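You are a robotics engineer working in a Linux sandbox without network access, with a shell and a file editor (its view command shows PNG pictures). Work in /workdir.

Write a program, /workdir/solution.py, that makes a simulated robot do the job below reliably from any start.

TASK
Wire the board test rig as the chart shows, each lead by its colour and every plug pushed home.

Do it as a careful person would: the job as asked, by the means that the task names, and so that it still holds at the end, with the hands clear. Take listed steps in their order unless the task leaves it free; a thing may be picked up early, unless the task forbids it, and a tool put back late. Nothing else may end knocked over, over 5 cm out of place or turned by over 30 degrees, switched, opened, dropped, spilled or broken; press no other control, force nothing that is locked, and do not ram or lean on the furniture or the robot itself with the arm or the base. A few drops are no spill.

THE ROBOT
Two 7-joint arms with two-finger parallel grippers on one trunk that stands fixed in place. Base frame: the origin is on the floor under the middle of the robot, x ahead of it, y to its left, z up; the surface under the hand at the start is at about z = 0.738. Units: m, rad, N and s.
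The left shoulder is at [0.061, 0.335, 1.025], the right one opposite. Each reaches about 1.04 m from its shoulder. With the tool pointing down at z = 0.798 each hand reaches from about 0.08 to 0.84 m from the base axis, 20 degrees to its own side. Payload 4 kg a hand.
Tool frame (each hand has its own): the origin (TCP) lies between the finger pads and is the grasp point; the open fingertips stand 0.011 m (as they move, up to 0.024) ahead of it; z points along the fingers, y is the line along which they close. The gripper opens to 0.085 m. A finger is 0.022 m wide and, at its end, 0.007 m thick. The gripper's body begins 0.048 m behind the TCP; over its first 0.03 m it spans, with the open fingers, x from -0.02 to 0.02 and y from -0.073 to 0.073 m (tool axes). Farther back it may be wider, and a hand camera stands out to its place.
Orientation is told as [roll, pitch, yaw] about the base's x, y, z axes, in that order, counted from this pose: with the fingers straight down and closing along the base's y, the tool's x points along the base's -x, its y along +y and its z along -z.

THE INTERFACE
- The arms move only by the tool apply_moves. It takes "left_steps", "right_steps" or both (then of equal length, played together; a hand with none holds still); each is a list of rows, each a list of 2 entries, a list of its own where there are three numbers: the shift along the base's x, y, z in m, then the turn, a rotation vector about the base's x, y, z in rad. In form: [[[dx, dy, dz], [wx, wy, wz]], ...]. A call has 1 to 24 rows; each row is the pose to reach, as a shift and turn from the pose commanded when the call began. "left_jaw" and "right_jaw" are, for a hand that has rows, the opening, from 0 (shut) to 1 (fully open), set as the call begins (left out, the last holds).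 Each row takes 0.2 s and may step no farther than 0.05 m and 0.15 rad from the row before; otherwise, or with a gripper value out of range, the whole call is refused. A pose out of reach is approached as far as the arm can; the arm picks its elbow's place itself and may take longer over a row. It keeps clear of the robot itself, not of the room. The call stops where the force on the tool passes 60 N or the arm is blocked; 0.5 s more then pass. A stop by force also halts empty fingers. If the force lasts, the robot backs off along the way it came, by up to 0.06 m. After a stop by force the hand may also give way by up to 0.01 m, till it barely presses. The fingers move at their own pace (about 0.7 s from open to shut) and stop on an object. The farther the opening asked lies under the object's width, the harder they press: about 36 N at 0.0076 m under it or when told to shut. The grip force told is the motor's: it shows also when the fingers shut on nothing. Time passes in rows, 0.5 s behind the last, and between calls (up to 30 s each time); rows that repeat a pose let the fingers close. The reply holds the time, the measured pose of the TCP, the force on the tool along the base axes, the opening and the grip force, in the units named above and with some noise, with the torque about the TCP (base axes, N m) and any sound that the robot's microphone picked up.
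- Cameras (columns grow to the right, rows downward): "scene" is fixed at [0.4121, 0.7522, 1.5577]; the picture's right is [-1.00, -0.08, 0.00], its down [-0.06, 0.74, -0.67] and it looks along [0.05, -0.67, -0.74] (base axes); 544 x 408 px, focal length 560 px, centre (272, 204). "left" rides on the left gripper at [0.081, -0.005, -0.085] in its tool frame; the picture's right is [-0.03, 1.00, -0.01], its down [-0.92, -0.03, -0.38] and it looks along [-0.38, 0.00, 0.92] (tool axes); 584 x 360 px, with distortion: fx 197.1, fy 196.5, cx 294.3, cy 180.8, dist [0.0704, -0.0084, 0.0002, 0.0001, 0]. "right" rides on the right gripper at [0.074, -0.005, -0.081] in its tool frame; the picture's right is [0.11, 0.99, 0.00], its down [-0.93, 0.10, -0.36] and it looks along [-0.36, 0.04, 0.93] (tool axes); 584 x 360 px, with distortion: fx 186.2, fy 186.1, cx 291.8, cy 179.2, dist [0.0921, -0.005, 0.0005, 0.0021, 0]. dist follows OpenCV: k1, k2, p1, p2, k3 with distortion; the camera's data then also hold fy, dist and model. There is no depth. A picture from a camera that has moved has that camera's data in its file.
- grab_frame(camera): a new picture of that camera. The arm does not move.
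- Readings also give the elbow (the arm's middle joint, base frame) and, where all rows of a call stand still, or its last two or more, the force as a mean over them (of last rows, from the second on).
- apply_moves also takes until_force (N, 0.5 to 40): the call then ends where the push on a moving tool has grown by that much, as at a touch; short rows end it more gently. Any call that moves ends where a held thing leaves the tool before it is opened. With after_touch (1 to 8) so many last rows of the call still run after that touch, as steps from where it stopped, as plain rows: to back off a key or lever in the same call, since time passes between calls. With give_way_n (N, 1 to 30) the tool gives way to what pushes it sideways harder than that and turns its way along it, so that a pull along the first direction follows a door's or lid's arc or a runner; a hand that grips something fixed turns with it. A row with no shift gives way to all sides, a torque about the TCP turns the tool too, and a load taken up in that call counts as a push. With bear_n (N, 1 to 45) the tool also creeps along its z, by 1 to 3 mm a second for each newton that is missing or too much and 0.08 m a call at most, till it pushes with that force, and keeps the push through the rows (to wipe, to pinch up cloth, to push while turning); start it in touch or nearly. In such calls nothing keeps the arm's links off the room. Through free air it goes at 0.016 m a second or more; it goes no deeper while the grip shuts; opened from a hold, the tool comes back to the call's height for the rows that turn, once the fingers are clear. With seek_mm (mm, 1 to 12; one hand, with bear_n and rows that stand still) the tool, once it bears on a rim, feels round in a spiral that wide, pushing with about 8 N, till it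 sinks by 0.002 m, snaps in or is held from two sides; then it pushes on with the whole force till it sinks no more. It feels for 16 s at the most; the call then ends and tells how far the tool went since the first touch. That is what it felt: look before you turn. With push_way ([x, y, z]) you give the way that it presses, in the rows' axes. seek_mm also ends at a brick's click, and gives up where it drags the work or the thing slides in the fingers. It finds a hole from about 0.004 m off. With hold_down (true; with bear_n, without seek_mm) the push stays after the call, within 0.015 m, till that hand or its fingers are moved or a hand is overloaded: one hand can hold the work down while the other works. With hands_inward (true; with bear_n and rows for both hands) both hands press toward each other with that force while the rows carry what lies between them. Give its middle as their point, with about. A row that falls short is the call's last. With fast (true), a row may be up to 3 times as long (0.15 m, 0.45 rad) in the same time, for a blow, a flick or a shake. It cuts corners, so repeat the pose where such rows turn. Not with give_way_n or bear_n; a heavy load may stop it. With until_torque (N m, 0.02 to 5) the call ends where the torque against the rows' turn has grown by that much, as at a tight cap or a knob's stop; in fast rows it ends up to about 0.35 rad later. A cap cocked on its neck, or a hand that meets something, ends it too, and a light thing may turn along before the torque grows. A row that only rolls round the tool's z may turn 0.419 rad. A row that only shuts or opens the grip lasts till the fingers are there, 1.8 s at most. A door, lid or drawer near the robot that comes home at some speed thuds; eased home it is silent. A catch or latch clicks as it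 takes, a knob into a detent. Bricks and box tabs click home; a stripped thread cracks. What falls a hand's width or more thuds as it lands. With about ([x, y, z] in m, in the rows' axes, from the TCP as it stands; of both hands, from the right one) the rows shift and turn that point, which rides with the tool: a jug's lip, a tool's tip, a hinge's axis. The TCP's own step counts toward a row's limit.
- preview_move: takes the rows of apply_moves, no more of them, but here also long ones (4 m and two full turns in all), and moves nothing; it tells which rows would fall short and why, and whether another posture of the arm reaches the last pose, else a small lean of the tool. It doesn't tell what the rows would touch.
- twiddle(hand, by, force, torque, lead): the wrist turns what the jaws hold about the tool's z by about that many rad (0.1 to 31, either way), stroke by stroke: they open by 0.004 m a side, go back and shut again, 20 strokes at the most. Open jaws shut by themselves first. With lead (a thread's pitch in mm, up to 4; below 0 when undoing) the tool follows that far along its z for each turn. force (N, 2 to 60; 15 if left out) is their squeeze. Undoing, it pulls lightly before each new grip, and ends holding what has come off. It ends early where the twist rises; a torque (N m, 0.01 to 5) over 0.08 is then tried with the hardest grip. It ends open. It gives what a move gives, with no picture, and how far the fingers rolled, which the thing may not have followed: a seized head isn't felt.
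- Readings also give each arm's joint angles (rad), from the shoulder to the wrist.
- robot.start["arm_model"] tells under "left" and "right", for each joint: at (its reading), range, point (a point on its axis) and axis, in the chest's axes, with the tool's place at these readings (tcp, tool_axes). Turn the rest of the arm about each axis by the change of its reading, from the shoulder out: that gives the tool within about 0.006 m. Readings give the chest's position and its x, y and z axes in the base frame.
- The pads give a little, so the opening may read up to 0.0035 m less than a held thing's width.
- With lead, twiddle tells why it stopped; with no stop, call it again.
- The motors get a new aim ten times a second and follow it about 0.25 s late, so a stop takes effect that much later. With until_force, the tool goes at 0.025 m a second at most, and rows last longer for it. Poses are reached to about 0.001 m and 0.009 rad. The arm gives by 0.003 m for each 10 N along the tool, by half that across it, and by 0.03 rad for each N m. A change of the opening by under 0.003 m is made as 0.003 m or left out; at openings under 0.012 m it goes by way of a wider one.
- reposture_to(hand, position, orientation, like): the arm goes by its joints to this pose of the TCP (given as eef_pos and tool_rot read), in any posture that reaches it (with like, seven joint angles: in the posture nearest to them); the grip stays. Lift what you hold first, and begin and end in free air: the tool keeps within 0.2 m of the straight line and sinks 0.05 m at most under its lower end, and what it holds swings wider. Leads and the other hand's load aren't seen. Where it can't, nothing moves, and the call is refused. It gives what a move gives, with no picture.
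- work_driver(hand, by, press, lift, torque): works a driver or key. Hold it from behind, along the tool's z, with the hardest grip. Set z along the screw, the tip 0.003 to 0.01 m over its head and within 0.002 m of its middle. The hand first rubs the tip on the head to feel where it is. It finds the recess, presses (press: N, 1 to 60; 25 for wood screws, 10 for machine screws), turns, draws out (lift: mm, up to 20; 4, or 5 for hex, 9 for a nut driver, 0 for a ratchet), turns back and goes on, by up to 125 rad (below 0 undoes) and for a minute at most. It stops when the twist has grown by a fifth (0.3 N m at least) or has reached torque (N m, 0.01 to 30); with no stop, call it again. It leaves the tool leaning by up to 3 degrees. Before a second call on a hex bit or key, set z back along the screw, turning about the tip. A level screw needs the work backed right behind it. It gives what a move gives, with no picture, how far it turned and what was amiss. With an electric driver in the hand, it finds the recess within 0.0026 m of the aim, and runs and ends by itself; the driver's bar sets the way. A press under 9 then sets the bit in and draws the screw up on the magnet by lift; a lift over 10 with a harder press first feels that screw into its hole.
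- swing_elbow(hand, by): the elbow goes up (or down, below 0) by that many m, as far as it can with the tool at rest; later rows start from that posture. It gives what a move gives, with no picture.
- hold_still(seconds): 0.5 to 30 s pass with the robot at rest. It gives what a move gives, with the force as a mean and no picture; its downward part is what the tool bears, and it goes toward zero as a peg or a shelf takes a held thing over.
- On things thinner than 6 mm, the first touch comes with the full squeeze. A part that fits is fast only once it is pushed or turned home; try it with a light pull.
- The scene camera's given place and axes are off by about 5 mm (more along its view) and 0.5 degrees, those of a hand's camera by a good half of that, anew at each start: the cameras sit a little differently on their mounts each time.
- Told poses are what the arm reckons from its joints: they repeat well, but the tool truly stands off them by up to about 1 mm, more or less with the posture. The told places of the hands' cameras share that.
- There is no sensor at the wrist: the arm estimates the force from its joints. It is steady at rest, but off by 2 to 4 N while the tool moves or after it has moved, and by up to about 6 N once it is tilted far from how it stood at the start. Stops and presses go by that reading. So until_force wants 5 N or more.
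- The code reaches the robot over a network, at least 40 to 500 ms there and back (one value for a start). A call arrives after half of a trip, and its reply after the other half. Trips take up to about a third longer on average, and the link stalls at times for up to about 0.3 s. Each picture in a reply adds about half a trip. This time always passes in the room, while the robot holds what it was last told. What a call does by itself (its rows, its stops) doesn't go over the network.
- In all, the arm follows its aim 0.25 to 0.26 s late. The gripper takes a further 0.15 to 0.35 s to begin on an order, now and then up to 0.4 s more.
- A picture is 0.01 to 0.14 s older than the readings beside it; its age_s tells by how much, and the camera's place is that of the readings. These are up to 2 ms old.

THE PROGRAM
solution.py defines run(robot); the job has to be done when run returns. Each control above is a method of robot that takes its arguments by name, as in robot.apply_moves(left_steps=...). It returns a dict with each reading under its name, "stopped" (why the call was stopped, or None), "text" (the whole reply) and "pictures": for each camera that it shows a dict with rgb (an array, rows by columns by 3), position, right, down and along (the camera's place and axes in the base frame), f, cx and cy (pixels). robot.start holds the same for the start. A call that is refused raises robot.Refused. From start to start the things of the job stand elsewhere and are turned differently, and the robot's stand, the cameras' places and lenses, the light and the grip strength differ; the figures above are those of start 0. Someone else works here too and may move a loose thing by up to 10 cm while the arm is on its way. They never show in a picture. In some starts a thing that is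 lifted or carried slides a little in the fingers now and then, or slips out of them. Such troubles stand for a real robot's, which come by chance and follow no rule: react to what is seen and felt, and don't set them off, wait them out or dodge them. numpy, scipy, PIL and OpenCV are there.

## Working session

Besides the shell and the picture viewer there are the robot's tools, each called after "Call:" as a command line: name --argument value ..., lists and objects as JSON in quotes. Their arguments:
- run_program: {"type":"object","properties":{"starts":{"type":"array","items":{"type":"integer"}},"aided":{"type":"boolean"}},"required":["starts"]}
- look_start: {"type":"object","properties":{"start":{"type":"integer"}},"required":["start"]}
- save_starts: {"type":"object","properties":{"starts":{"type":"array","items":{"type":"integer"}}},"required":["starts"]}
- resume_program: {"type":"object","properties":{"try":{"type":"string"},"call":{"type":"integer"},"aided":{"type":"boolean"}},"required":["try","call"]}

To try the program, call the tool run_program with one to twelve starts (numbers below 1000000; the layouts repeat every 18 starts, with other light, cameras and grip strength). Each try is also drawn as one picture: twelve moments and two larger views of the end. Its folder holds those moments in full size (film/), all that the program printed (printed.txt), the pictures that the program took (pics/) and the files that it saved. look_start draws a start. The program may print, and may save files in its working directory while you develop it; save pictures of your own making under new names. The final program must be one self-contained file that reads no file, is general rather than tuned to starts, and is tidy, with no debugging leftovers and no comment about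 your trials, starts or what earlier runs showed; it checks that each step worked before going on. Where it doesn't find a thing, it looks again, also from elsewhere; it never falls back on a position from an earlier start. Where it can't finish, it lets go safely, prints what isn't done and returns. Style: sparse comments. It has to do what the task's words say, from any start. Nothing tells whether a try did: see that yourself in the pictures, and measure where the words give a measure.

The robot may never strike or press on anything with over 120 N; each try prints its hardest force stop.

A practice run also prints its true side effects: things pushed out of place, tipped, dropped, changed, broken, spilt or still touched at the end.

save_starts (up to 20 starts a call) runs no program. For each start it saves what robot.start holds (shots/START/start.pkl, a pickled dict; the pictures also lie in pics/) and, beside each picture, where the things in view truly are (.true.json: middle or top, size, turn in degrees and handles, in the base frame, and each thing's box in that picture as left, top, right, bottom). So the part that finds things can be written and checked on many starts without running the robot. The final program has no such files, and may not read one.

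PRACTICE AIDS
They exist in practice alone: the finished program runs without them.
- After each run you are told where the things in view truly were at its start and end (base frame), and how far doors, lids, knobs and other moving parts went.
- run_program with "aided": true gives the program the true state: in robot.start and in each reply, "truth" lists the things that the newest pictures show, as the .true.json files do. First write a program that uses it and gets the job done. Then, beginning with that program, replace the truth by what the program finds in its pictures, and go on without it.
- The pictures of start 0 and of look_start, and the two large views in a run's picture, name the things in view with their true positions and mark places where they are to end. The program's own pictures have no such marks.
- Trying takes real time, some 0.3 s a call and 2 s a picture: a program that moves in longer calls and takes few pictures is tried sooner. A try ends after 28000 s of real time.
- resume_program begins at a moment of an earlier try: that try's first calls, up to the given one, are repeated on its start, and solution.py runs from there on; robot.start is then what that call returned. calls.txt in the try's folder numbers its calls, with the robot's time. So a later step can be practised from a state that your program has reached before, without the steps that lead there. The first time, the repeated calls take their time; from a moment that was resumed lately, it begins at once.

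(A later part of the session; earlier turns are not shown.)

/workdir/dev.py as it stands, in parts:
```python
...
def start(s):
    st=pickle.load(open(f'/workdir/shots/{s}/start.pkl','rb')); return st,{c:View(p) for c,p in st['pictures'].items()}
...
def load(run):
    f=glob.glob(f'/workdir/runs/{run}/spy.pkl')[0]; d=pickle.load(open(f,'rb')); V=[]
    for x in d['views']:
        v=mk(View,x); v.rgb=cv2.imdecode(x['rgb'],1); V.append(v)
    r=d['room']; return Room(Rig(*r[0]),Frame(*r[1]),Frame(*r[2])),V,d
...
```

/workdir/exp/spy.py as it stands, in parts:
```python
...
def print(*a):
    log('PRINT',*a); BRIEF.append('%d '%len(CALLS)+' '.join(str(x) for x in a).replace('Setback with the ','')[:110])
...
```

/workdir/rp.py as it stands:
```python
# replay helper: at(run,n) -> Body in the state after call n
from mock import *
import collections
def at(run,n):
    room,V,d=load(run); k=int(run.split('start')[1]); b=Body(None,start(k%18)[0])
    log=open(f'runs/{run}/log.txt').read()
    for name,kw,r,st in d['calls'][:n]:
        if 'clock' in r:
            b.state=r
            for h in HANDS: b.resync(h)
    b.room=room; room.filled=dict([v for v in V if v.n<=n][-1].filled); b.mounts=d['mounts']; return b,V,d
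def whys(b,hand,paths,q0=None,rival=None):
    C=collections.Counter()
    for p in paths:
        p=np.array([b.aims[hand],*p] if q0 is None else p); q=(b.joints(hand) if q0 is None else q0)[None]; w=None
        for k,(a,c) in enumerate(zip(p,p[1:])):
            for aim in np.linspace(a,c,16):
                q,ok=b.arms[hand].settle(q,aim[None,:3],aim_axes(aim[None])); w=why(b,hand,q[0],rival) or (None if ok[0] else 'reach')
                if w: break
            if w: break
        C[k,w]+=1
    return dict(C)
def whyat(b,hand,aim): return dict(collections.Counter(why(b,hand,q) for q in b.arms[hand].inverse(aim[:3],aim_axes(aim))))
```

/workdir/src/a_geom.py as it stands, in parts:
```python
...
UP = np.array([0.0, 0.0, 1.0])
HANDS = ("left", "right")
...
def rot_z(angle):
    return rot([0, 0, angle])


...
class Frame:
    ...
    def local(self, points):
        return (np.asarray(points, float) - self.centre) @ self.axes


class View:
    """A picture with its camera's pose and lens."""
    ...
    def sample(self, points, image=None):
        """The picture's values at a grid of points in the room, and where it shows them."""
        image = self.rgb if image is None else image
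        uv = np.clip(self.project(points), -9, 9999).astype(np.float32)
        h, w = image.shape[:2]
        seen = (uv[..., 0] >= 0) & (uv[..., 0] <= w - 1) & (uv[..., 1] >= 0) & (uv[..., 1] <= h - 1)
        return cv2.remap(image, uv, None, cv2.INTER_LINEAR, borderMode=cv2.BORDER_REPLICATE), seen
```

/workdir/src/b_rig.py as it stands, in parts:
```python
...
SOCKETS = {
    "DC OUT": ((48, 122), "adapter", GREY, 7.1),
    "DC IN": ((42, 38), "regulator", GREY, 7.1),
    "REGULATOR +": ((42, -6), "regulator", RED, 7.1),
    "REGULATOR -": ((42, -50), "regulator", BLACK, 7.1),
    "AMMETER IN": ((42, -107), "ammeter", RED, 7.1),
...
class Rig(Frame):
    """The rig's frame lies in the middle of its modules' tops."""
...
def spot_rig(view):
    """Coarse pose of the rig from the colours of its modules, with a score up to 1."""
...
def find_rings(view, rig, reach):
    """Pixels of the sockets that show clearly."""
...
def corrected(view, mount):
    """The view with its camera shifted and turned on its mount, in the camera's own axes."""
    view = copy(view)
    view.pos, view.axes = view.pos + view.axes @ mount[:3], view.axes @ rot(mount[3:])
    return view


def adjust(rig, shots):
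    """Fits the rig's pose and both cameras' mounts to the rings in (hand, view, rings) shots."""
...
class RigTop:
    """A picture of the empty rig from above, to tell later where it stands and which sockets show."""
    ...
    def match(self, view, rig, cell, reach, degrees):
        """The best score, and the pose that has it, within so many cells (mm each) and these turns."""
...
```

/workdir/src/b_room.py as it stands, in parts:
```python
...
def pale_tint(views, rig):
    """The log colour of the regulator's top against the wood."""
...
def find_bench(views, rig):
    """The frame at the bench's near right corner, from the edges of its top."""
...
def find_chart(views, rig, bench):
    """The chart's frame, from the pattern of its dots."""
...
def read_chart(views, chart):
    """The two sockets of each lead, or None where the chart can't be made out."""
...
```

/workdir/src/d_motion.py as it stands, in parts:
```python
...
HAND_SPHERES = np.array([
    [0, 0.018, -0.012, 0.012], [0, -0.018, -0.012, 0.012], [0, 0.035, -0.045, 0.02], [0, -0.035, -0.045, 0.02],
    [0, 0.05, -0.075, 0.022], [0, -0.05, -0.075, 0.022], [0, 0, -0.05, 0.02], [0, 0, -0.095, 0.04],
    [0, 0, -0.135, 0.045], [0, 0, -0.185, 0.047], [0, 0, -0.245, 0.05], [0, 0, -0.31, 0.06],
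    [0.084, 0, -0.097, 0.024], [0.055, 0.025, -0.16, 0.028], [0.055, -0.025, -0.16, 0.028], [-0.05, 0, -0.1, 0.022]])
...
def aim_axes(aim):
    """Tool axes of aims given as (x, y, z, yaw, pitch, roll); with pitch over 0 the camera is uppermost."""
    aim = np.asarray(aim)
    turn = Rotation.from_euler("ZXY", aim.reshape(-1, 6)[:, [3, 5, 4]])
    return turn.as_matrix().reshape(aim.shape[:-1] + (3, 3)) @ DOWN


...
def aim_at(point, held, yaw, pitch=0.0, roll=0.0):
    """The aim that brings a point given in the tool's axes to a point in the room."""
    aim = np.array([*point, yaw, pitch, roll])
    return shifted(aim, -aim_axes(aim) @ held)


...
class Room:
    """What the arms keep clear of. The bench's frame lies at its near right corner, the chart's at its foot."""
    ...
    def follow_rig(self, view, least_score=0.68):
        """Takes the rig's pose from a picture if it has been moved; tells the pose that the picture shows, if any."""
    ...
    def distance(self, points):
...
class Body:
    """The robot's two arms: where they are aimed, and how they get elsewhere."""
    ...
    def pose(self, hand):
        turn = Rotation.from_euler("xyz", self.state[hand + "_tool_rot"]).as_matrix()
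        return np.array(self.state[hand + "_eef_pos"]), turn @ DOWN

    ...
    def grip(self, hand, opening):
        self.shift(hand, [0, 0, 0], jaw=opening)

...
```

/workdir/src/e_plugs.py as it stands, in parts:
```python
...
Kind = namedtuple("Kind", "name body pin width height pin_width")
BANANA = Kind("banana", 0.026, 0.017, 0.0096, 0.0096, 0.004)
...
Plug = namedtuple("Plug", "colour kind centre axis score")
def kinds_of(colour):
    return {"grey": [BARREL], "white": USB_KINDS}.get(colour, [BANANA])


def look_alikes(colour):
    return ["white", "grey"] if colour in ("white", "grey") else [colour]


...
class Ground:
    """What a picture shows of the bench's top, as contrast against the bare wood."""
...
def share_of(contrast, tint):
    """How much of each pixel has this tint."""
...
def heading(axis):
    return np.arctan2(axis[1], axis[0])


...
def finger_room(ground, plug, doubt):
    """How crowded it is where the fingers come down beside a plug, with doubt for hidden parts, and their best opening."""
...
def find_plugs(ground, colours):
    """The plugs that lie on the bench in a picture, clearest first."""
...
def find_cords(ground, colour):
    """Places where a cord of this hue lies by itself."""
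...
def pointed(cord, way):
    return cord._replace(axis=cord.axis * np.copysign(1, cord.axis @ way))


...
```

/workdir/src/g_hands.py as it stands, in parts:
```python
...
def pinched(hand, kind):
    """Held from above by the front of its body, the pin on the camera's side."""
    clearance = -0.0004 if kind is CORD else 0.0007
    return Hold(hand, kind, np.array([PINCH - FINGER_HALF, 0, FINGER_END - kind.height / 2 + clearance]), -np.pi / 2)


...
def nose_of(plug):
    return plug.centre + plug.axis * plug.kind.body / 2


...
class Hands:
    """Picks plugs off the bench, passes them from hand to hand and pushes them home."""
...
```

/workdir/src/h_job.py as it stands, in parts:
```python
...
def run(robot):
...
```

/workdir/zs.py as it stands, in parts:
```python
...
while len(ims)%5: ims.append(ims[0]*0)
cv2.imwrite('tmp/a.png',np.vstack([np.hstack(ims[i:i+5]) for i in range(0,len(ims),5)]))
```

```bash
cd /workdir && sed -n 1,200p mock.py | cut -c1-220; cat exp/spy.py | cut -c1-200; cat mm.sh
```

```text
import os; os.environ['OMP_NUM_THREADS']=os.environ['OPENBLAS_NUM_THREADS']='1'
from dev import *
import f_survey,g_hands,h_job,traceback
VERB=0
ROOMS=pickle.load(open('rooms.pkl','rb'))
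WIRING={'grey':['DC OUT','DC IN'],'red':['REGULATOR +','AMMETER IN'],'black':['REGULATOR -','BAT -'],'yellow':['AMMETER OUT','BAT +'],'green':['TEST -','VOLTMETER -'],'blue':['TEST +','VOLTMETER +'],'white':['FLASHER USB
def things(s):
    T=[]
    for k in (s%18,s%18+18):
        for f in glob.glob(f'/workdir/shots/{k}/pics/*.true.json'):
            d=json.load(open(f)); T+=d['things'] if isinstance(d,dict) else d
    return T
class Mock:
    class Refused(Exception): pass
    def __init__(s,k):
        s.start=start(k)[0]; s.b=Body(None,s.start); s.q={h:s.b.joints(h) for h in HANDS}; s.told=dict(s.b.told); s.w={h:0.085 for h in HANDS}; s.t=0; s.rep=0; s.gw=0.0096; s.n=0; s.where=[]; s.near=[]; s.bench=ROOMS[k][
    def reply(s,text=''):
        r={'stopped':None,'text':text,'clock':s.t}; s.n+=1
        for h in HANDS:
            P,_,R=s.b.arms[h].forward(s.q[h][None]); r[h+'_eef_pos']=P[0,7]; r[h+'_elbow']=P[0,3]; r[h+'_tool_rot']=Rotation.from_matrix(R[0]@DOWN).as_euler('xyz'); r[h+'_joint angles']=s.q[h]; r[h+'_width']=s.w[h]; r[h+
        return r
    def apply_moves(s,**k):
        text=''
        for h in HANDS:
            if h+'_jaw' in k: s.w[h]=k[h+'_jaw']*0.085 or (s.gw2 if s.w[other(h)]==s.gw else s.gw); s.t+=0.5
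            p0,R0=s.told[h]; last=np.zeros(3),np.eye(3)
            for d,w in k.get(h+'_steps',[]):
                assert np.linalg.norm(d-last[0])<0.05 and np.linalg.norm(rotvec(rot(w)@last[1].T))<0.15; last=np.array(d),rot(w)
                s.told[h]=p0+d,rot(w)@R0; q,ok=s.b.arms[h].settle(s.q[h][None],*s.told[h],6); s.t+=0.2
                if not ok[0] or s.b.arms[h].slack(q)[0]<-0.01: text='out of reach'; s.told[h]=[x[0] for x in s.b.arms[h].forward(s.q[h][None])[::2]]; s.told[h][0]=s.told[h][0][7]; break
                s.q[h]=q[0]
                if h=='right': s.near.append((s.bench.local(s.b.arms[h].forward(q)[0][0,3])[1],q[0,1]))
        s.t+=0.8; r=s.reply(text)
        if k.get('bear_n',0)>20: r['heard']='snap'; s.t+=5
        return r
    def reposture_to(s,hand,position,like,orientation):
        s.told[hand]=np.array(position),Rotation.from_euler('xyz',orientation).as_matrix()@DOWN
        s.where.append((s.n,[f.name for f in traceback.extract_stack() if f.name not in ('go','start_best','take_up','reposture_to','look_at','look_down','call')][-1],hand[0]))
        s.t+=np.abs(s.q[hand]-like).max()/0.33+1; s.rep+=1; s.q[hand]=s.b.arms[hand].settle(np.array([like]),*s.told[hand])[0][0]; return s.reply()
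    def grab_frame(s,camera): s.t+=0.5; return s.start
def trial(k,seed=0):
    rng=np.random.default_rng(k+100*seed); m=Mock(k); rig,bench=ROOMS[k]; T=things(k)
    ch=[t for t in T if 'chart' in t['name']]
    chart=Frame(*bench.world([0.41,bench.local(rig.centre)[1],0])[:2],rig.table,bench.yaw+rng.uniform(-.2,.2))
    f_survey.spot_rig=lambda v:(1,rig); f_survey.settle_rig=lambda r,v:(rig,{h:np.zeros(6) for h in HANDS},[]); f_survey.RigTop=lambda *a:type('T',(),{'bareness':lambda *a:0})(); Room.follow_rig=lambda s,v,*a:s.rig; f_su
    room=Room(rig,bench,chart); P={}
    for c in ORDER:
        L=[t for t in T if t['name'].startswith(c) and 'lead' in t['name']]; P[c]=[]
        for t in truth(k):
            if t['name'].startswith(c) and L: P[c].append(Plug(c,kinds_of(c)[:2][-1],at_height(t['centre'],rig.table+0.005),unit(at_height(np.subtract(t['centre'],L[0]['centre']),0)),0.9))
        while not P[c]:
            p=rig.world([rng.uniform(-.15,.2),rng.uniform(.25,.48)*(1 if c in('grey','red','yellow') else -1),-0.045])
            if room.on_bench(p)>0.12 and room.distance(p+0.1*UP)>0.09 and p[0]<0.72: P[c].append(Plug(c,kinds_of(c)[rng.integers(len(kinds_of(c)[:2]))],p,rot_z(rng.uniform(0,6.3))[:,0],0.9))
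    body=Body(m,m.start); J=[]
    def fp(g,colours):
        j=J[0]
        if j.colour and len(j.free_sockets(j.colour))==1:
            kd=[x for x in kinds_of(j.colour) if x.name!={'FLASHER USB':'slim','JIG USB':'wide'}.get(j.free_sockets(j.colour)[0])]
            return [Plug(j.colour,kd[rng.integers(len(kd))],at_height(j.loose_ends[j.colour],rig.table+0.005),rot_z(rng.normal()*0.7)@unit(at_height(j.loose_ends[j.colour]-rig.centre,0)),0.9)]
        return [p for c in colours for p in P[c]]
    def rf(g,p,*a): m.gw=p.kind.width; m.gw2=p.kind.height; return p
    g_hands.Ground=h_job.Ground=lambda *a:type('G',(),dict(bulky=0,view=type('V',(),dict(sample=lambda s,g,i:(np.zeros(g.shape[:2]),1)))())); h_job.find_plugs=fp; h_job.plug_near=rf; h_job.finger_room=lambda g,p,d:(float
    t0=time.time()
    h_job.find_cords=lambda *a:[]; h_job.free_piece=lambda *a:None
    def att(self,step):
        try: step()
        except Trouble as e:
            tb=traceback.extract_tb(sys.exc_info()[2]); print('\n  ',k,self.colour,e,[f'{f.name}' for f in tb[1:]],np.round(list(body.aims.values()),2).tolist() if VERB else '')
            if step.__name__ in('begin_lead','finish_lead') and 'forced' not in str(e):
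                self.hands.hold=None; body.heard+='snapsnap'; self.room.filled[self.free_sockets(self.colour)[0]]=self.colour
                if self.free_sockets(self.colour): self.room.filled[self.free_sockets(self.colour)[0]]=self.colour
            return False
        return True
    Job.attempt=att; Job.check_rig=Job.clear_rig=lambda s:None
    try:
        w=f_survey.survey(body); ts=m.t; J.append(Job(body,w)); J[0].work(); [J[0].look_around(i) for i in range(4)]
        N=np.array(m.near); print(k,'%.0fs r%d p%d e%.0f/%.0f;'%(m.t,m.rep,sum(w[1]=='park' for w in m.where),1000*N[:,0].min(),1000*N[abs(N[:,1])<0.45,0].min(initial=1)),flush=True,end=' ')
    except Trouble as e:
        tb=traceback.extract_tb(sys.exc_info()[2]); print(k,'FAIL',e,[f'{f.name}:{f.lineno}' for f in tb[1:]],np.round(list(body.aims.values()),2).tolist(),flush=True)
if __name__=='__main__':
    for k in sys.argv[2:]: trial(int(k),int(sys.argv[1]))
def why(b,hand,q,rival=None):
    arm=b.arms[hand]; P,_,R=arm.forward(q[None]); C=spheres(P,R)[0]; g=b.room.distance(C)-ARM_RADII
    O=spheres(*b.arms[other(hand)].forward(b.joints(other(hand))[None])[::2])[0]; ap=np.linalg.norm(C[:,None]-O,axis=-1)-ARM_RADII-ARM_RADII[:,None]
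    sl=np.minimum(q-arm.limits[:,0],arm.limits[:,1]-q)
    return 'room%d'%g.argmin() if g.min()<0 else 'j%d'%sl.argmin() if sl.min()<0 else 'other%d-%d'%np.unravel_index(ap.argmin(),ap.shape) if ap.min()<0.015 and rival is not False else None
import pickle,time,traceback,sys
np.set_printoptions(precision=4,suppress=True,linewidth=200)
LOG=[]; VIEWS=[]; CALLS=[]; STACK=[]; CTX={}; BRIEF=[]
_print=print
def log(*a): LOG.append('%d %.0fs '%(len(CALLS),CTX.get('clock',0))+' '.join(str(x) for x in a))
def print(*a):
    log('PRINT',*a); BRIEF.append('%d '%len(CALLS)+' '.join(str(x) for x in a).replace('Setback with the ','')[:110])
class Spy:
    def __init__(s,robot): s.r=robot; s.Refused=robot.Refused; s.start=robot.start
    def __getattr__(s,name):
        def f(**kw):
            if CTX.get('clock',0)>TIME_LIMIT: raise SystemError('time')
            r=getattr(s.r,name)(**kw); CALLS.append((name,kw,{k:v for k,v in r.items() if k not in('pictures','text')},STACK[-1:]))
            if 'clock' in r:
                CTX['clock']=r['clock']; h='left' if 'left_steps' in kw or kw.get('hand')=='left' else 'right'
                F=np.array(r[h+'_wrist_force'])
                extra=[l[:150] for l in r['text'].split('\n') if not l.startswith(('left_','right_','left joints','right joints','chest','clock','hardest','stops so'))]
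                if extra or np.linalg.norm(F)>7 or kw.get(h+'_jaw')==0 or 'bear_n' in kw: log(' ',STACK[-1:],h,np.array(r[h+'_eef_pos']),'F',F,'w',r[h+'_width'],{k:v for k,v in kw.items() if k in('see
            elif 'heard' in r['text']: log('  frame:',r['text'])
            return r
        return f
def brief(a):
    if isinstance(a,Plug): return '%s/%s%.0f %s hd%.0f s%.2f'%(a.colour,a.kind.name,a.kind.width*1000,a.centre.round(4),np.degrees(heading(a.axis)),a.score)
    if isinstance(a,np.ndarray) and a.size<7: return a.round(4)
    if isinstance(a,float): return round(a,4)
    return a if isinstance(a,(str,bool)) else ''
def traced(owner,name):
    f=getattr(owner,name)
    def g(s,*a,**k):
        log(' '*len(STACK)+name,*map(brief,a)); STACK.append(name); CTX[owner.__name__]=s
        try: return f(s,*a,**k)
        finally:
            if name in SNAP: STACK.append('after_'+name); CTX['Body'].look('scene'); STACK.pop()
            STACK.pop()
    setattr(owner,name,g)
SNAP=('finish_lead','begin_lead','lay_aside','free_lead'); TIME_LIMIT=2800
for o,names in ((Job,'begin_lead finish_lead take_plug fetch_near move_aside lay_aside clear_hands clear_rig check_rig look_around'),(Hands,'pick drag lift_off close_view lay_out hand_over insert push
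    for n in names.split():
        if hasattr(o,n): traced(o,n)
_look=Body.look
def look(s,camera):
    CTX['Body']=s; v=_look(s,camera); d=dict(v.__dict__); d['rgb']=cv2.imencode('.png',v.rgb)[1]
    hold=CTX['Hands'].hold if 'Hands' in CTX else None
    j=CTX.get('Job'); VIEWS.append(dict(d,place=j and j.loose_ends.get(j.colour),n=len(CALLS),camera=camera,tag=(STACK or ['survey'])[-1],hold=hold and (hold.hand,tuple(hold.kind),*hold[2:]),poses={h:
Body.look=look
_grip=Body.grip
def grip(s,hand,opening):
    if STACK[-1:]==['hand_over'] and opening==0: STACK.append('hov_at'); s.look(hand); STACK.pop()
    _grip(s,hand,opening)
Body.grip=grip
_fr=Room.follow_rig
def fr(s,view,*a):
    old=s.rig; r=_fr(s,view,*a)
    log('  rig',r and ((r.centre-old.centre)[:2]*1000).round(1),r and round(np.degrees(r.yaw-old.yaw),1),'MOVED'*(s.rig is not old),{n:round(float(s.rig_top.bareness(view,r or old,n)),2) for n in SOCK
    return r
Room.follow_rig=fr
_run=run
def run(robot):
    t=time.time()
    try: _run(Spy(robot))
    except Exception: log(traceback.format_exc()); BRIEF.append(traceback.format_exc().strip().split("\n")[-1])
    room=CTX['Body'].room
    pickle.dump(dict(views=VIEWS,calls=CALLS,mounts=CTX['Body'].mounts,pale=room.pale,room=[(*f.centre,f.yaw) for f in (room.rig,room.bench,room.chart)]),open('spy.pkl','wb'))
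    open('log.txt','w').write('\n'.join(LOG)+'\n')
    _print('\n'.join(BRIEF[-1:]),'\n%d setbacks, %.0f s sim, %.0f s real'%(len(BRIEF),CTX['clock'],time.time()-t))
(timeout 560 python3 md.py $1 0 1 2 3 4 5 6 7 8 > tmp/m1.txt 2>&1 & timeout 560 python3 md.py $1 9 10 11 12 13 14 15 16 17 > tmp/m2.txt 2>&1; wait); cat tmp/m1.txt tmp/m2.txt | sed 's/array//g; s/Setback with the//; s/  */ /g' | grep -v "^ *$" | awk "!s[\$0]++" | cut -c1-250 | head -24
```

```bash
cd /workdir && cat > fr.py <<'E'
# rebuilds Body/Room and views from a final-build run (no spy)
from mock import *
def rebuilt(run):
    k=int(run.split('start')[1]); st=pickle.load(open(f'shots/{k}/start.pkl','rb')); b=Body(None,st); r='runs/'+run
    calls=[int(l.split()[0]) for l in open(r+'/calls.txt') if 'grab_frame' in l]
    P=sorted(glob.glob(r+'/pics/*.png'),key=lambda p:int(p.split('/')[-1].split('_')[0])); P=P[len(P)-len(calls):]; V={}
    for n,p in zip(calls,P):
        d=json.load(open(p[:-3]+'json')); d['rgb']=cv2.imread(p)[...,::-1]; v=View(d); v.camera=h=p.split('_')[-1][:-4]
        if h!='scene':
            M=b.pose(h)[1].T@View(st['pictures'][h]).axes; R=v.axes@M.T; v.tool=(v.pos-R@b.eyes[h],R); v.width=0.025
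        V[n]=v
    return b,V
E
cat > tmp/t1.py <<'E'
from fr import *
b,V=rebuilt('061_start408')
print([(n,V[n].camera[0]) for n in V if n<40])
rig=spot_rig(V[1])[1]
views=[(V[n].camera,V[n]) for n in (8,13,15,17,22,24,26,28) ]
views=[(V[n].camera,V[n]) for n in V if 8<=n<=28]
mounts={h:np.zeros(6) for h in HANDS}
for reach in (0.016,0.004):
    shots=[(h,v,find_rings(corrected(v,mounts[h]),rig,reach)) for h,v in views]; shots=[s for s in shots if len(s[2])>=4]
    rig,mounts,_=adjust(rig,shots)
def cor(n):
    v=corrected(V[n],mounts[V[n].camera]); v.tool,v.width=V[n].tool,V[n].width; return v
clear=[corrected(v,mounts[h]) for h,v,_ in shots]
bench=find_bench([cor(n) for n in V if 4<=n<=28],rig); chart=find_chart([cor(30)],rig,bench)
room=Room(rig,bench,chart); room.pale,room.rig_top=pale_tint(clear,rig),RigTop(clear,rig)
print(rig.centre,rig.yaw,chart.centre,chart.yaw,rig.local(chart.centre),read_chart([cor(30)],chart) is not None)
b.room,b.mounts=room,mounts
pickle.dump((b,{n:cor(n) for n in V if V[n].camera!='scene' and n<470}),open('tmp/s408.pkl','wb'))
E
PYTHONPATH=$PYTHONPATH:.:src python3 tmp/t1.py
cat > tmp/t2.py <<'E'
from rp import *
np.set_printoptions(precision=3,suppress=True)
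b,V=pickle.load(open('tmp/s408.pkl','rb')); room=b.room
g=Ground(V[223],room)
for p in find_plugs(g,['black']): print(p.centre,p.score,finger_room(g,p,0.25))
print(room.follow_rig(V[417]).centre)
room.filled={n:'x' for n in SOCKETS if 'USB' not in n}
for n in (375,379,387,389,392,396,398,401,404,406,409):
    g=Ground(V[n],room); print(n,[(p.kind.name,(room.rig.local(p.centre)[:2]*1000).round().tolist(),round(np.degrees(heading(p.axis)-room.rig.yaw)),round(float(p.score),2),round(float(finger_room(g,p,0.08)[0]),2)) for p in find_plugs(g,['white'])+find_cords(g,'white')])
E
PYTHONPATH=$PYTHONPATH:.:src python3 tmp/t2.py
```

```text
[(1, 's'), (2, 'l'), (3, 'r'), (4, 'l'), (5, 'r'), (8, 'l'), (10, 'r'), (13, 'r'), (15, 'r'), (17, 'r'), (19, 'r'), (22, 'l'), (24, 'l'), (26, 'l'), (28, 'l'), (30, 'l'), (32, 'l'), (34, 'l'), (36, 'r'), (38, 'l')]
[0.4718 0.0067 0.7902] -0.30835961481764657 [0.6894 0.0152 0.7402] -0.08726646259971649 [ 0.2048  0.0742 -0.05  ] False
[ 0.462 -0.337  0.745] 0.7337354389101659 (np.float64(0.009259259259259259), 0.0236)
[0.472 0.007 0.79 ]
375 []
379 [('slim', [136.0, 85.0], -130, 0.85, 0.15), ('cord', [138.0, 171.0], 40, 0.65, 0.0), ('cord', [161.0, 112.0], 40, 0.84, 0.0), ('cord', [149.0, 178.0], 18, 0.66, 0.0)]
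387 [('slim', [134.0, -6.0], -88, 0.91, 0.0), ('cord', [131.0, 47.0], 108, 0.63, 0.01), ('cord', [147.0, 176.0], 18, 0.7, 0.0)]
389 [('slim', [134.0, -5.0], -90, 0.89, 0.0), ('wide', [136.0, 96.0], -123, 0.87, 0.1), ('cord', [133.0, -2.0], 93, 0.66, 0.01)]
392 [('slim', [134.0, -9.0], -90, 0.89, 0.0), ('wide', [137.0, 91.0], -125, 0.84, 0.02), ('cord', [134.0, -5.0], 93, 0.81, 0.0), ('cord', [133.0, 21.0], 93, 0.8, 0.0), ('cord', [130.0, 43.0], 100, 0.84, 0.0), ('cord', [154.0, 116.0], 48, 0.65, 0.02)]
396 [('cord', [173.0, 108.0], 18, 0.6, 0.05), ('cord', [151.0, 178.0], 18, 0.65, 0.02)]
398 [('slim', [136.0, 85.0], -130, 0.85, 0.1), ('cord', [161.0, 112.0], 40, 0.85, 0.0), ('cord', [150.0, 178.0], 18, 0.7, 0.0)]
401 []
404 [('slim', [151.0, 102.0], -122, 0.64, 0.04)]
406 [('wide', [135.0, 87.0], -128, 0.86, 0.06), ('slim', [134.0, 4.0], -87, 0.82, 0.04), ('cord', [132.0, 21.0], 93, 0.78, 0.0), ('cord', [130.0, 42.0], 100, 0.8, 0.01), ('cord', [155.0, 111.0], 48, 0.82, 0.0), ('cord', [142.0, 175.0], 33, 0.67, 0.01)]
409 [('slim', [134.0, -7.0], -91, 0.92, 0.03), ('wide', [136.0, 87.0], -128, 0.84, 0.05), ('cord', [133.0, -4.0], 93, 0.77, 0.0), ('cord', [133.0, 14.0], 93, 0.76, 0.0), ('cord', [130.0, 39.0], 100, 0.8, 0.0), ('cord', [155.0, 111.0], 48, 0.82, 0.0), ('cord', [137.0, 172.0], 40, 0.67, 0.0), ('cord', [147.0, 178.0], 25, 0.66, 0.01)]
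```

```bash
cd /workdir && cat > tmp/t2.py <<'E'
from rp import *
np.set_printoptions(precision=3,suppress=True,linewidth=200)
b,V=pickle.load(open('tmp/s408.pkl','rb')); room=b.room
room.chart=chart=find_chart([V[30],V[32]],room.rig,room.bench); print(room.rig.local(chart.centre),chart.yaw-room.rig.yaw,read_chart([V[30],V[32]],chart) is not None)
room.filled={n:'x' for n in SOCKETS if 'USB' not in n}
pickle.dump((b,V),open('tmp/s408.pkl','wb'))
g=Ground(V[409],room); H=Hands(b)
for p in find_plugs(g,['white'])+[pointed(c,s*c.axis) for c in find_cords(g,'white') for s in (1,-1)]:
    hold=pinched('left',p.kind); grip=aim_at(nose_of(p),hold.nose,heading(p.axis)+np.pi)
    C=grip[:3]+HAND_SPHERES[:,:3]@aim_axes(grip).T; gap=room.distance(C)-HAND_SPHERES[:,3]
    print(p.kind.name,(room.rig.local(p.centre)[:2]*1000).round(),round(np.degrees(heading(p.axis)-room.rig.yaw)),(gap*1000).round()[[0,1,2,3,4,5,6,7,12,15]],[(h,whyat(b,h,grip)) for h in HANDS])
E
PYTHONPATH=$PYTHONPATH:.:src python3 tmp/t2.py; grep -n "^CHART\|^BOARD\|^MODULE_BOX" src/*.py
```

```text
[ 0.204  0.073 -0.05 ] 0.19998839662287782 True
slim [134.  -7.] -91 [ 1. 24. -1. 48. 17. 49. 19. 36. 53. 59.] [('left', {'room2': 57}), ('right', {'room2': 44})]
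wide [136.  87.] -128 [-2. 24. -1. 35. 16. 53. 14. 33. 21. 61.] [('left', {'room0': 47}), ('right', {'room0': 55})]
cord [133.  -4.] 93 [23.  0. 45. -2. 45. 14. 18. 35. 51. 58.] [('left', {'room3': 57}), ('right', {'room3': 47})]
cord [133.  -4.] -87 [ 1. 23. -2. 46. 15. 46. 18. 35. 54. 57.] [('left', {'room2': 57}), ('right', {'room2': 47})]
cord [133.  14.] 93 [23. -0. 42. -2. 43. 19. 18. 35. 51. 58.] [('left', {'room3': 57}), ('right', {'room3': 49})]
cord [133.  14.] -87 [ 0. 23. -2. 43. 17. 43. 18. 35. 54. 56.] [('left', {'room2': 57}), ('right', {'room2': 49})]
cord [130.  39.] 100 [23. -3. 40. -2. 40. 12. 15. 33. 45. 59.] [('left', {'room1': 49}), ('right', {'room1': 53})]
cord [130.  39.] -80 [-2. 23. -2. 41. 14. 41. 16. 34. 58. 54.] [('left', {'room0': 51}), ('right', {'room0': 51})]
cord [155. 111.] 48 [17. 23. 17. 14. 23. 29. 38. 40. -2. 54.] [('left', {'room12': 47}), ('right', {'room12': 52})]
cord [155. 111.] -132 [23. 21. 11. 21. 28. 26. 36. 44. 35. 29.] [('left', {None: 47}), ('right', {None: 51})]
cord [137. 172.] 40 [23. 16. 25. 15. 32. 40. 23. 37. -2. 39.] [('left', {'room12': 45}), ('right', {})]
cord [137. 172.] -140 [11. 23. 12. 29. 38. 36. 20. 36. 12. 31.] [('left', {None: 45}), ('right', {})]
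cord [152. 179.] 18 [ 16.  19.  23.  30.  35.  44.  29.  31. -24.  51.] [('left', {'room12': 47}), ('right', {})]
cord [152. 179.] -162 [23. 20. 34. 27. 48. 39. 32. 36. 21. 13.] [('left', {None: 49}), ('right', {})]
src/b_room.py:4:CHART_WIDTH, CHART_DEPTH, CHART_TOP, CHART_LEAN = 0.42, 0.195, 0.27, np.radians(30)
src/b_room.py:6:CHART_SCALE, CHART_MIDDLE = np.array([1.107, 1.075]), np.array([0.142, 0.0])
src/b_room.py:9:MODULE_BOX = np.array([[-0.1, -0.17, -RIG_HEIGHT], [0.1, 0.17, 0]])
src/b_room.py:10:BOARD_BOX = np.array([[-0.11, -0.18, -RIG_HEIGHT], [0.11, 0.18, 0.012 - RIG_HEIGHT]])
```

```bash
cd /workdir && awk '{d=$2-p; p=$2; printf "%s%s%.0f ", ($4=="grab_frame"?"\n"$1"G":""), ($4=="reposture_to"?"R":""), d}' runs/061_start401/calls.txt | awk 'NF>6' | cut -c1-130 | head -42; sed -n 1,60p dev.py | cut -c1-260 | grep -n -A6 "def load"; grep -h "close_view\| pick\|pull" runs/059_start315/log.txt | head -12 | cut -c1-220
```

```text
37G0 3 2 1 11 9 3 5 3 1 1 2 3 4 2 3 3 
54G0 2 17 1 2 1 2 2 3 5 4 4 
68G0 4 2 1 4 2 5 2 2 1 2 4 4 
81G0 2 17 1 1 2 5 7 1 3 3 5 3 3 
99G0 2 2 1 7 3 4 
106G0 2 2 2 2 20 2 1 2 8 4 1 3 4 1 3 1 1 1 1 2 5 
134G0 2 2 1 6 2 4 
141G0 2 2 2 2 19 2 1 2 8 4 1 3 4 1 2 1 1 1 1 5 
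169G0 2 2 1 18 3 6 2 1 1 2 1 R3 R3 4 3 5 
186G0 2 4 2 2 4 5 3 1 R3 R2 
200G0 2 2 1 4 3 5 2 2 1 2 3 2 
213G0 2 8 1 2 4 5 4 
225G0 2 2 1 3 1 4 
232G0 3 2 1 2 20 2 1 2 9 4 1 3 4 1 2 1 1 1 1 5 
260G0 3 2 1 24 3 7 2 2 1 2 4 4 2 3 
275G0 2 7 1 2 3 5 3 2 R2 R3 
289G0 3 2 1 2 4 5 2 2 1 2 3 3 
302G0 3 6 1 2 3 5 3 
314G0 2 2 1 6 2 5 
321G0 2 2 1 2 18 2 1 2 8 4 1 3 4 1 2 1 1 1 1 5 
349G0 2 2 1 12 12 3 3 5 
358G0 2 2 1 2 2 2 20 2 2 2 9 5 1 2 4 1 2 1 1 1 1 5 
388G0 2 2 1 19 3 2 R4 R4 2 2 1 2 3 4 3 2 
407G0 3 4 1 2 3 5 5 
417G0 2 2 1 3 3 6 2 2 1 2 4 5 
430G0 2 4 4 1 1 5 6 1 2 3 5 4 4 
448G0 3 2 1 20 4 4 4 
456G0 2 2 2 2 22 2 2 2 8 4 2 5 4 1 2 1 1 1 1 2 5 
484G0 3 2 1 21 5 4 
491G0 2 2 2 2 18 2 1 2 8 4 1 4 4 1 2 1 1 1 1 2 6 
519G0 2 2 1 18 3 2 R4 R2 R5 2 1 1 2 4 4 2 4 
537G0 2 6 1 2 3 5 1 R3 4 
549G0 3 2 1 2 3 3 2 2 2 2 4 3 
562G0 2 4 1 2 3 5 3 
580G0 3 2 2 3 2 2 2 
590G0 3 2 1 5 2 4 
597G0 2 2 2 2 20 2 2 2 8 4 1 3 4 1 2 1 1 2 1 1 1 5 
626G0 2 2 1 17 3 4 2 2 1 2 4 4 2 4 
643G0 3 6 1 2 3 5 4 
656G0 2 2 1 3 3 6 2 2 2 2 2 1 4 2 3 2 1 1 1 1 2 4 
684G0 2 2 1 3 3 6 2 1 1 2 4 4 
697G0 2 9 1 2 3 5 4 
55:def load(run):
56-    f=glob.glob(f'/workdir/runs/{run}/spy.pkl')[0]; d=pickle.load(open(f,'rb')); V=[]
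57-    for x in d['views']:
58-        v=mk(View,x); v.rgb=cv2.imdecode(x['rgb'],1); V.append(v)
59-    r=d['room']; return Room(Rig(*r[0]),Frame(*r[1]),Frame(*r[2])),V,d
60-def pic(v,sc=1,plugs=()):
36 75s   close_view right white/wide8 [ 0.5076 -0.4073  0.7441] hd82 s0.90 
39 96s   pick right white/wide8 [ 0.5059 -0.4089  0.7441] hd83 s0.92 0.0225 
42 103s    pull  [ 0.5077 -0.3945  0.7905  4.59    0.      0.    ] [ 0.5077 -0.3945  0.8205  4.59    0.      0.    ] [ 0.4923 -0.3838  0.9371  3.5836 -0.1333  0.    ] [ 0.4615 -0.3624  1.1702  1.5708 -0.4     0.    ]
70 191s   pull 8.5 [0.5305 0.0894 1.1361 8.8131 0.5    0.    ]
98 284s    close_view left white/slim12 [0.6633 0.2925 0.7394] hd67 s0.93 
100 288s    pick left white/slim12 [0.6622 0.2923 0.7394] hd64 s0.94 0.026 [0.5423 0.0799 0.7861]
131 369s   close_view left red/banana10 [0.4765 0.2646 0.7409] hd65 s0.90 
133 382s   pick left red/banana10 [0.4758 0.2658 0.7409] hd66 s0.93 0.0236 
136 388s    pull  [0.4821 0.28   0.7905 4.2912 0.     0.    ] [0.4821 0.28   0.8205 4.2912 0.     0.    ] [ 0.522   0.2596  0.9381  4.4316 -0.1333  0.    ] [ 0.6018  0.219   1.1732  4.7124 -0.4     0.    ]
164 479s   pull 8.5 [ 0.4901 -0.1941  1.1361  5.0656  0.5     0.    ]
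187 542s    close_view right red/banana10 [ 0.6632 -0.3524  0.7409] hd-71 s0.86 
191 552s    pick right red/banana10 [ 0.6633 -0.3529  0.7409] hd-71 s0.91 0.0236 [ 0.4852 -0.1792  0.7861]
```

```bash
cd /workdir && cat > fb.py <<'E'
# force readings round guarded calls
import glob,pickle,numpy as np,sys,collections
np.set_printoptions(precision=1,suppress=True,linewidth=200)
R=[]
for f in sorted(glob.glob('runs/04[3-7]*/spy.pkl')+glob.glob('runs/05[4-9]*/spy.pkl')+glob.glob('runs/060*/spy.pkl')):
    C=[c for c in pickle.load(open(f,'rb'))['calls'] if 'clock' in c[2]]
    for p,c in zip(C,C[1:]):
        if c[1].get('until_force'):
            h='left' if 'left_steps' in c[1] else 'right'
            R.append((f[5:-8],h,c[3][0] if c[3] else '',c[1]['until_force'],bool(c[2]['stopped']),np.array(p[2][h+'_wrist_force']),np.array(c[2][h+'_wrist_force']),np.subtract(c[2][h+'_eef_pos'],p[2][h+'_eef_pos']),p[1].get(h+'_jaw')==0,str(c[2]['stopped'])[:25]))
pickle.dump(R,open('tmp/fb.pkl','wb'))
print(collections.Counter((r[2],r[3],r[4]) for r in R))
D=collections.defaultdict(list)
for r in R:
    if r[8] and r[3]==7 and not r[4]: D[r[0],r[1]].append(r[5][2]-r[6][2])
m=sorted((np.mean(v),np.max(v),k) for k,v in D.items())
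print(np.percentile([x[0] for x in m],[0,10,50,90,100])); print([(round(a,1),round(b,1),k) for a,b,k in m[-6:]])
for r in R:
    if r[3]==7 and r[4] and r[1]=='right' and r[2] in('pick','pull'): print(r[0],r[5],r[6],r[7]*1000,r[8],r[9])
E
python3 fb.py
```

```text
Counter({('leave_plug', 7, False): 1288, ('pull', 7, False): 520, ('regrip', 15, False): 137, ('pull', 7, True): 80, ('free_lead', 12, False): 68, ('pull', 16, False): 62, ('pull', 8.5, False): 59, ('free_lead', 10, False): 29, ('free_lead', 7, False): 29, ('pull', 16, True): 26, ('leave_plug', 7, True): 13, ('free_lead', 12, True): 6, ('step_rig', 12, True): 6, ('step_rig', 10, False): 5, ('step_rig', 7, False): 5, ('step_rig', 12, False): 4, ('free_lead', 10, True): 2, ('pull', 11.5, False): 1})
[-1.   0.1  1.6  3.   4.7]
[(np.float64(4.0), np.float64(5.3), ('044_start32', 'left')), (np.float64(4.0), np.float64(11.3), ('059_start327', 'right')), (np.float64(4.2), np.float64(11.4), ('045_start111', 'right')), (np.float64(4.4), np.float64(4.4), ('044_start10', 'left')), (np.float64(4.6), np.float64(11.6), ('055_start147', 'right')), (np.float64(4.7), np.float64(4.7), ('044_start25', 'left'))]
044_start10 [-2.  -0.9  3.3] [-1.6  0.3 -1.3] [-0.4  0.3 34.4] True stopped in row 2 (right h
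045_start116 [1.1 0.8 2.9] [ 2.2 -0.2  1.2] [-4.6  3.2 33.5] True stopped in row 3 (right h
```

```bash
cd /workdir && cat > adj.py <<'E'
# other leads right beside a plug that was picked
from mock import *
import re
R=[]; runs=sorted(glob.glob('runs/04[3-7]*/spy.pkl')+glob.glob('runs/05[59]*/spy.pkl')+glob.glob('runs/060*/spy.pkl'))
for f in runs[int(sys.argv[1])::2]:
    run=f[5:-8]; room,V,d=load(run); room.pale=d['pale']
    for l in open(f'runs/{run}/log.txt'):
        m=re.match(r'(\d+) \d+s +pick (\w+) (\w+)/([a-z]+)(\d+) \[(.*?)\] hd(-?\d+) s(\S+) (\S+) ?(.*)',l)
        if not m: continue
        n=int(m[1]); v=[v for v in V if v.n<=n and v.camera==m[2]][-1]; room.rig=Rig(*v.rig)
        kind=min([k for k in kinds_of(m[3]) if k.name==m[4]],key=lambda k:abs(k.width*1000-int(m[5])))
        p=Plug(m[3],kind,np.array(m[6].split(),float),rot_z(np.radians(int(m[7])))[:,0],float(m[8])); g=Ground(v,room)
        a,c=np.mgrid[-40:41,-30:31]*0.001; P=p.centre+a[...,None]*p.axis+c[...,None]*np.cross(UP,p.axis)
        a,c=np.mgrid[-40:41,-40:41]*0.0005; Q=nose_of(p)+a[...,None]*p.axis+c[...,None]*np.cross(UP,p.axis)
        R.append(dict(run=run,n=n,colour=m[3],kind=tuple(kind),second=bool(m[10].strip()),rgb=v.sample(P)[0],con=g.sample(Q)[0].astype('float16'),tints=g.tints,crowd=finger_room(g,p,0.25)[0]))
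pickle.dump(R,open(f'tmp/adj{sys.argv[1]}.pkl','wb'))
E
time (python3 adj.py 0 & python3 adj.py 1; wait)
cat > tmp/t3.py <<'E'
from mock import *
R=pickle.load(open('tmp/adj0.pkl','rb'))+pickle.load(open('tmp/adj1.pkl','rb'))
b,V=pickle.load(open('tmp/s408.pkl','rb')); v=V[223]; g=Ground(v,b.room); p=find_plugs(g,['black'])[0]
a,c=np.mgrid[-40:41,-30:31]*0.001; P=p.centre+a[...,None]*p.axis+c[...,None]*np.cross(UP,p.axis)
a,c=np.mgrid[-40:41,-40:41]*0.0005; Q=nose_of(p)+a[...,None]*p.axis+c[...,None]*np.cross(UP,p.axis)
R.append(dict(run='061_start408',n=223,colour='black',kind=tuple(BANANA),second=True,rgb=v.sample(P)[0],con=g.sample(Q)[0],tints=g.tints,crowd=finger_room(g,p,0.25)[0]))
for r in R:
    k=Kind(*r['kind']); m=(a>=-0.011)&(a<0.016)&(abs(c)<k.width/2+0.0035)&(abs(c)>k.pin_width/2+0.002)
    r['by']={o:(share_of(np.float32(r['con']),t)>0.45)[m].mean() for o,t in r['tints'].items() if o not in look_alikes(r['colour'])}
    r['m']=max(r['by'].values())
R.sort(key=lambda r:-r['m']); print(len(R),np.percentile([r['m'] for r in R],[50,80,90,95,99]).round(3),[i for i,r in enumerate(R) if r['n']==223 and '408' in r['run']])
pickle.dump(R,open('tmp/adj.pkl','wb'))
ims=[]
for r in R[:55]:
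    im=cv2.resize(r['rgb'][::-1,::-1,::-1],None,fx=2,fy=2); cv2.putText(im,'%s%s:%d'%(r['run'][1:4],r['run'][9:],r['n']),(1,10),0,0.38,(255,0,255)); cv2.putText(im,'%.2f %s %.2f'%(r['m'],max(r['by'],key=r['by'].get)[:4],r['crowd']),(1,158),0,0.38,(0,0,0)); ims.append(im)
cv2.imwrite('tmp/a.png',np.vstack([np.hstack(ims[i:i+11]) for i in range(0,55,11)]))
E
PYTHONPATH=$PYTHONPATH:.:src python3 tmp/t3.py
```

```text
907 [0.    0.083 0.137 0.168 0.228] [177]
real	2m9.674s
user	4m9.827s
sys	0m4.242s
```

View /workdir/tmp/a.png

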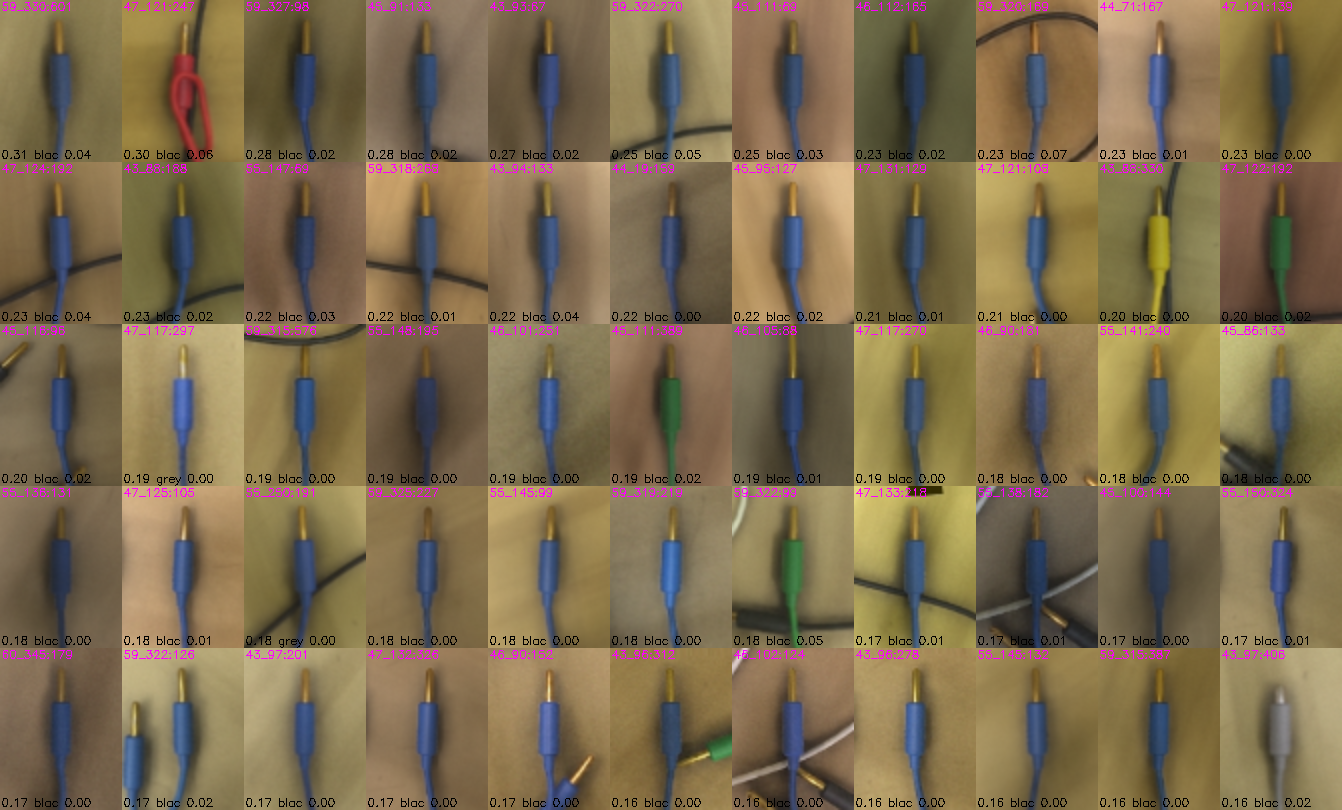

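```bash
cd /workdir && cat > tmp/t4.py <<'E'
from mock import *
R=pickle.load(open('tmp/adj.pkl','rb'))
a,c=np.mgrid[-40:41,-40:41]*0.0005
for r in R:
    k=Kind(*r['kind']); m=(a>=0.004)&(a<0.016)&(abs(c)<k.width/2+0.006)&(abs(c)>k.pin_width/2+0.0015)
    r['by']={o:(share_of(np.float32(r['con']),t)>0.45)[m].mean() for o,t in r['tints'].items() if o not in look_alikes(r['colour'])}
    r['m']=max(r['by'].values())
R.sort(key=lambda r:-r['m']); I=[i for i,r in enumerate(R) if r['n']==223 and '408' in r['run']]; print(len(R),np.percentile([r['m'] for r in R],[50,80,90,95,99]).round(3),I)
ims=[]
for r in R[:32]+[R[I[0]]]:
    im=cv2.resize(r['rgb'][::-1,::-1,::-1],None,fx=2,fy=2); cv2.putText(im,'%s%s:%d'%(r['run'][1:4],r['run'][9:],r['n']),(1,10),0,0.38,(255,0,255)); cv2.putText(im,'%.2f %s %.2f'%(r['m'],max(r['by'],key=r['by'].get)[:4],r['crowd']),(1,158),0,0.38,(0,0,0)); ims.append(im)
cv2.imwrite('tmp/a.png',np.vstack([np.hstack(ims[i:i+11]) for i in range(0,33,11)]))
E
PYTHONPATH=$PYTHONPATH:.:src python3 tmp/t4.py
```

```text
907 [0.    0.    0.    0.004 0.031] [2]
```

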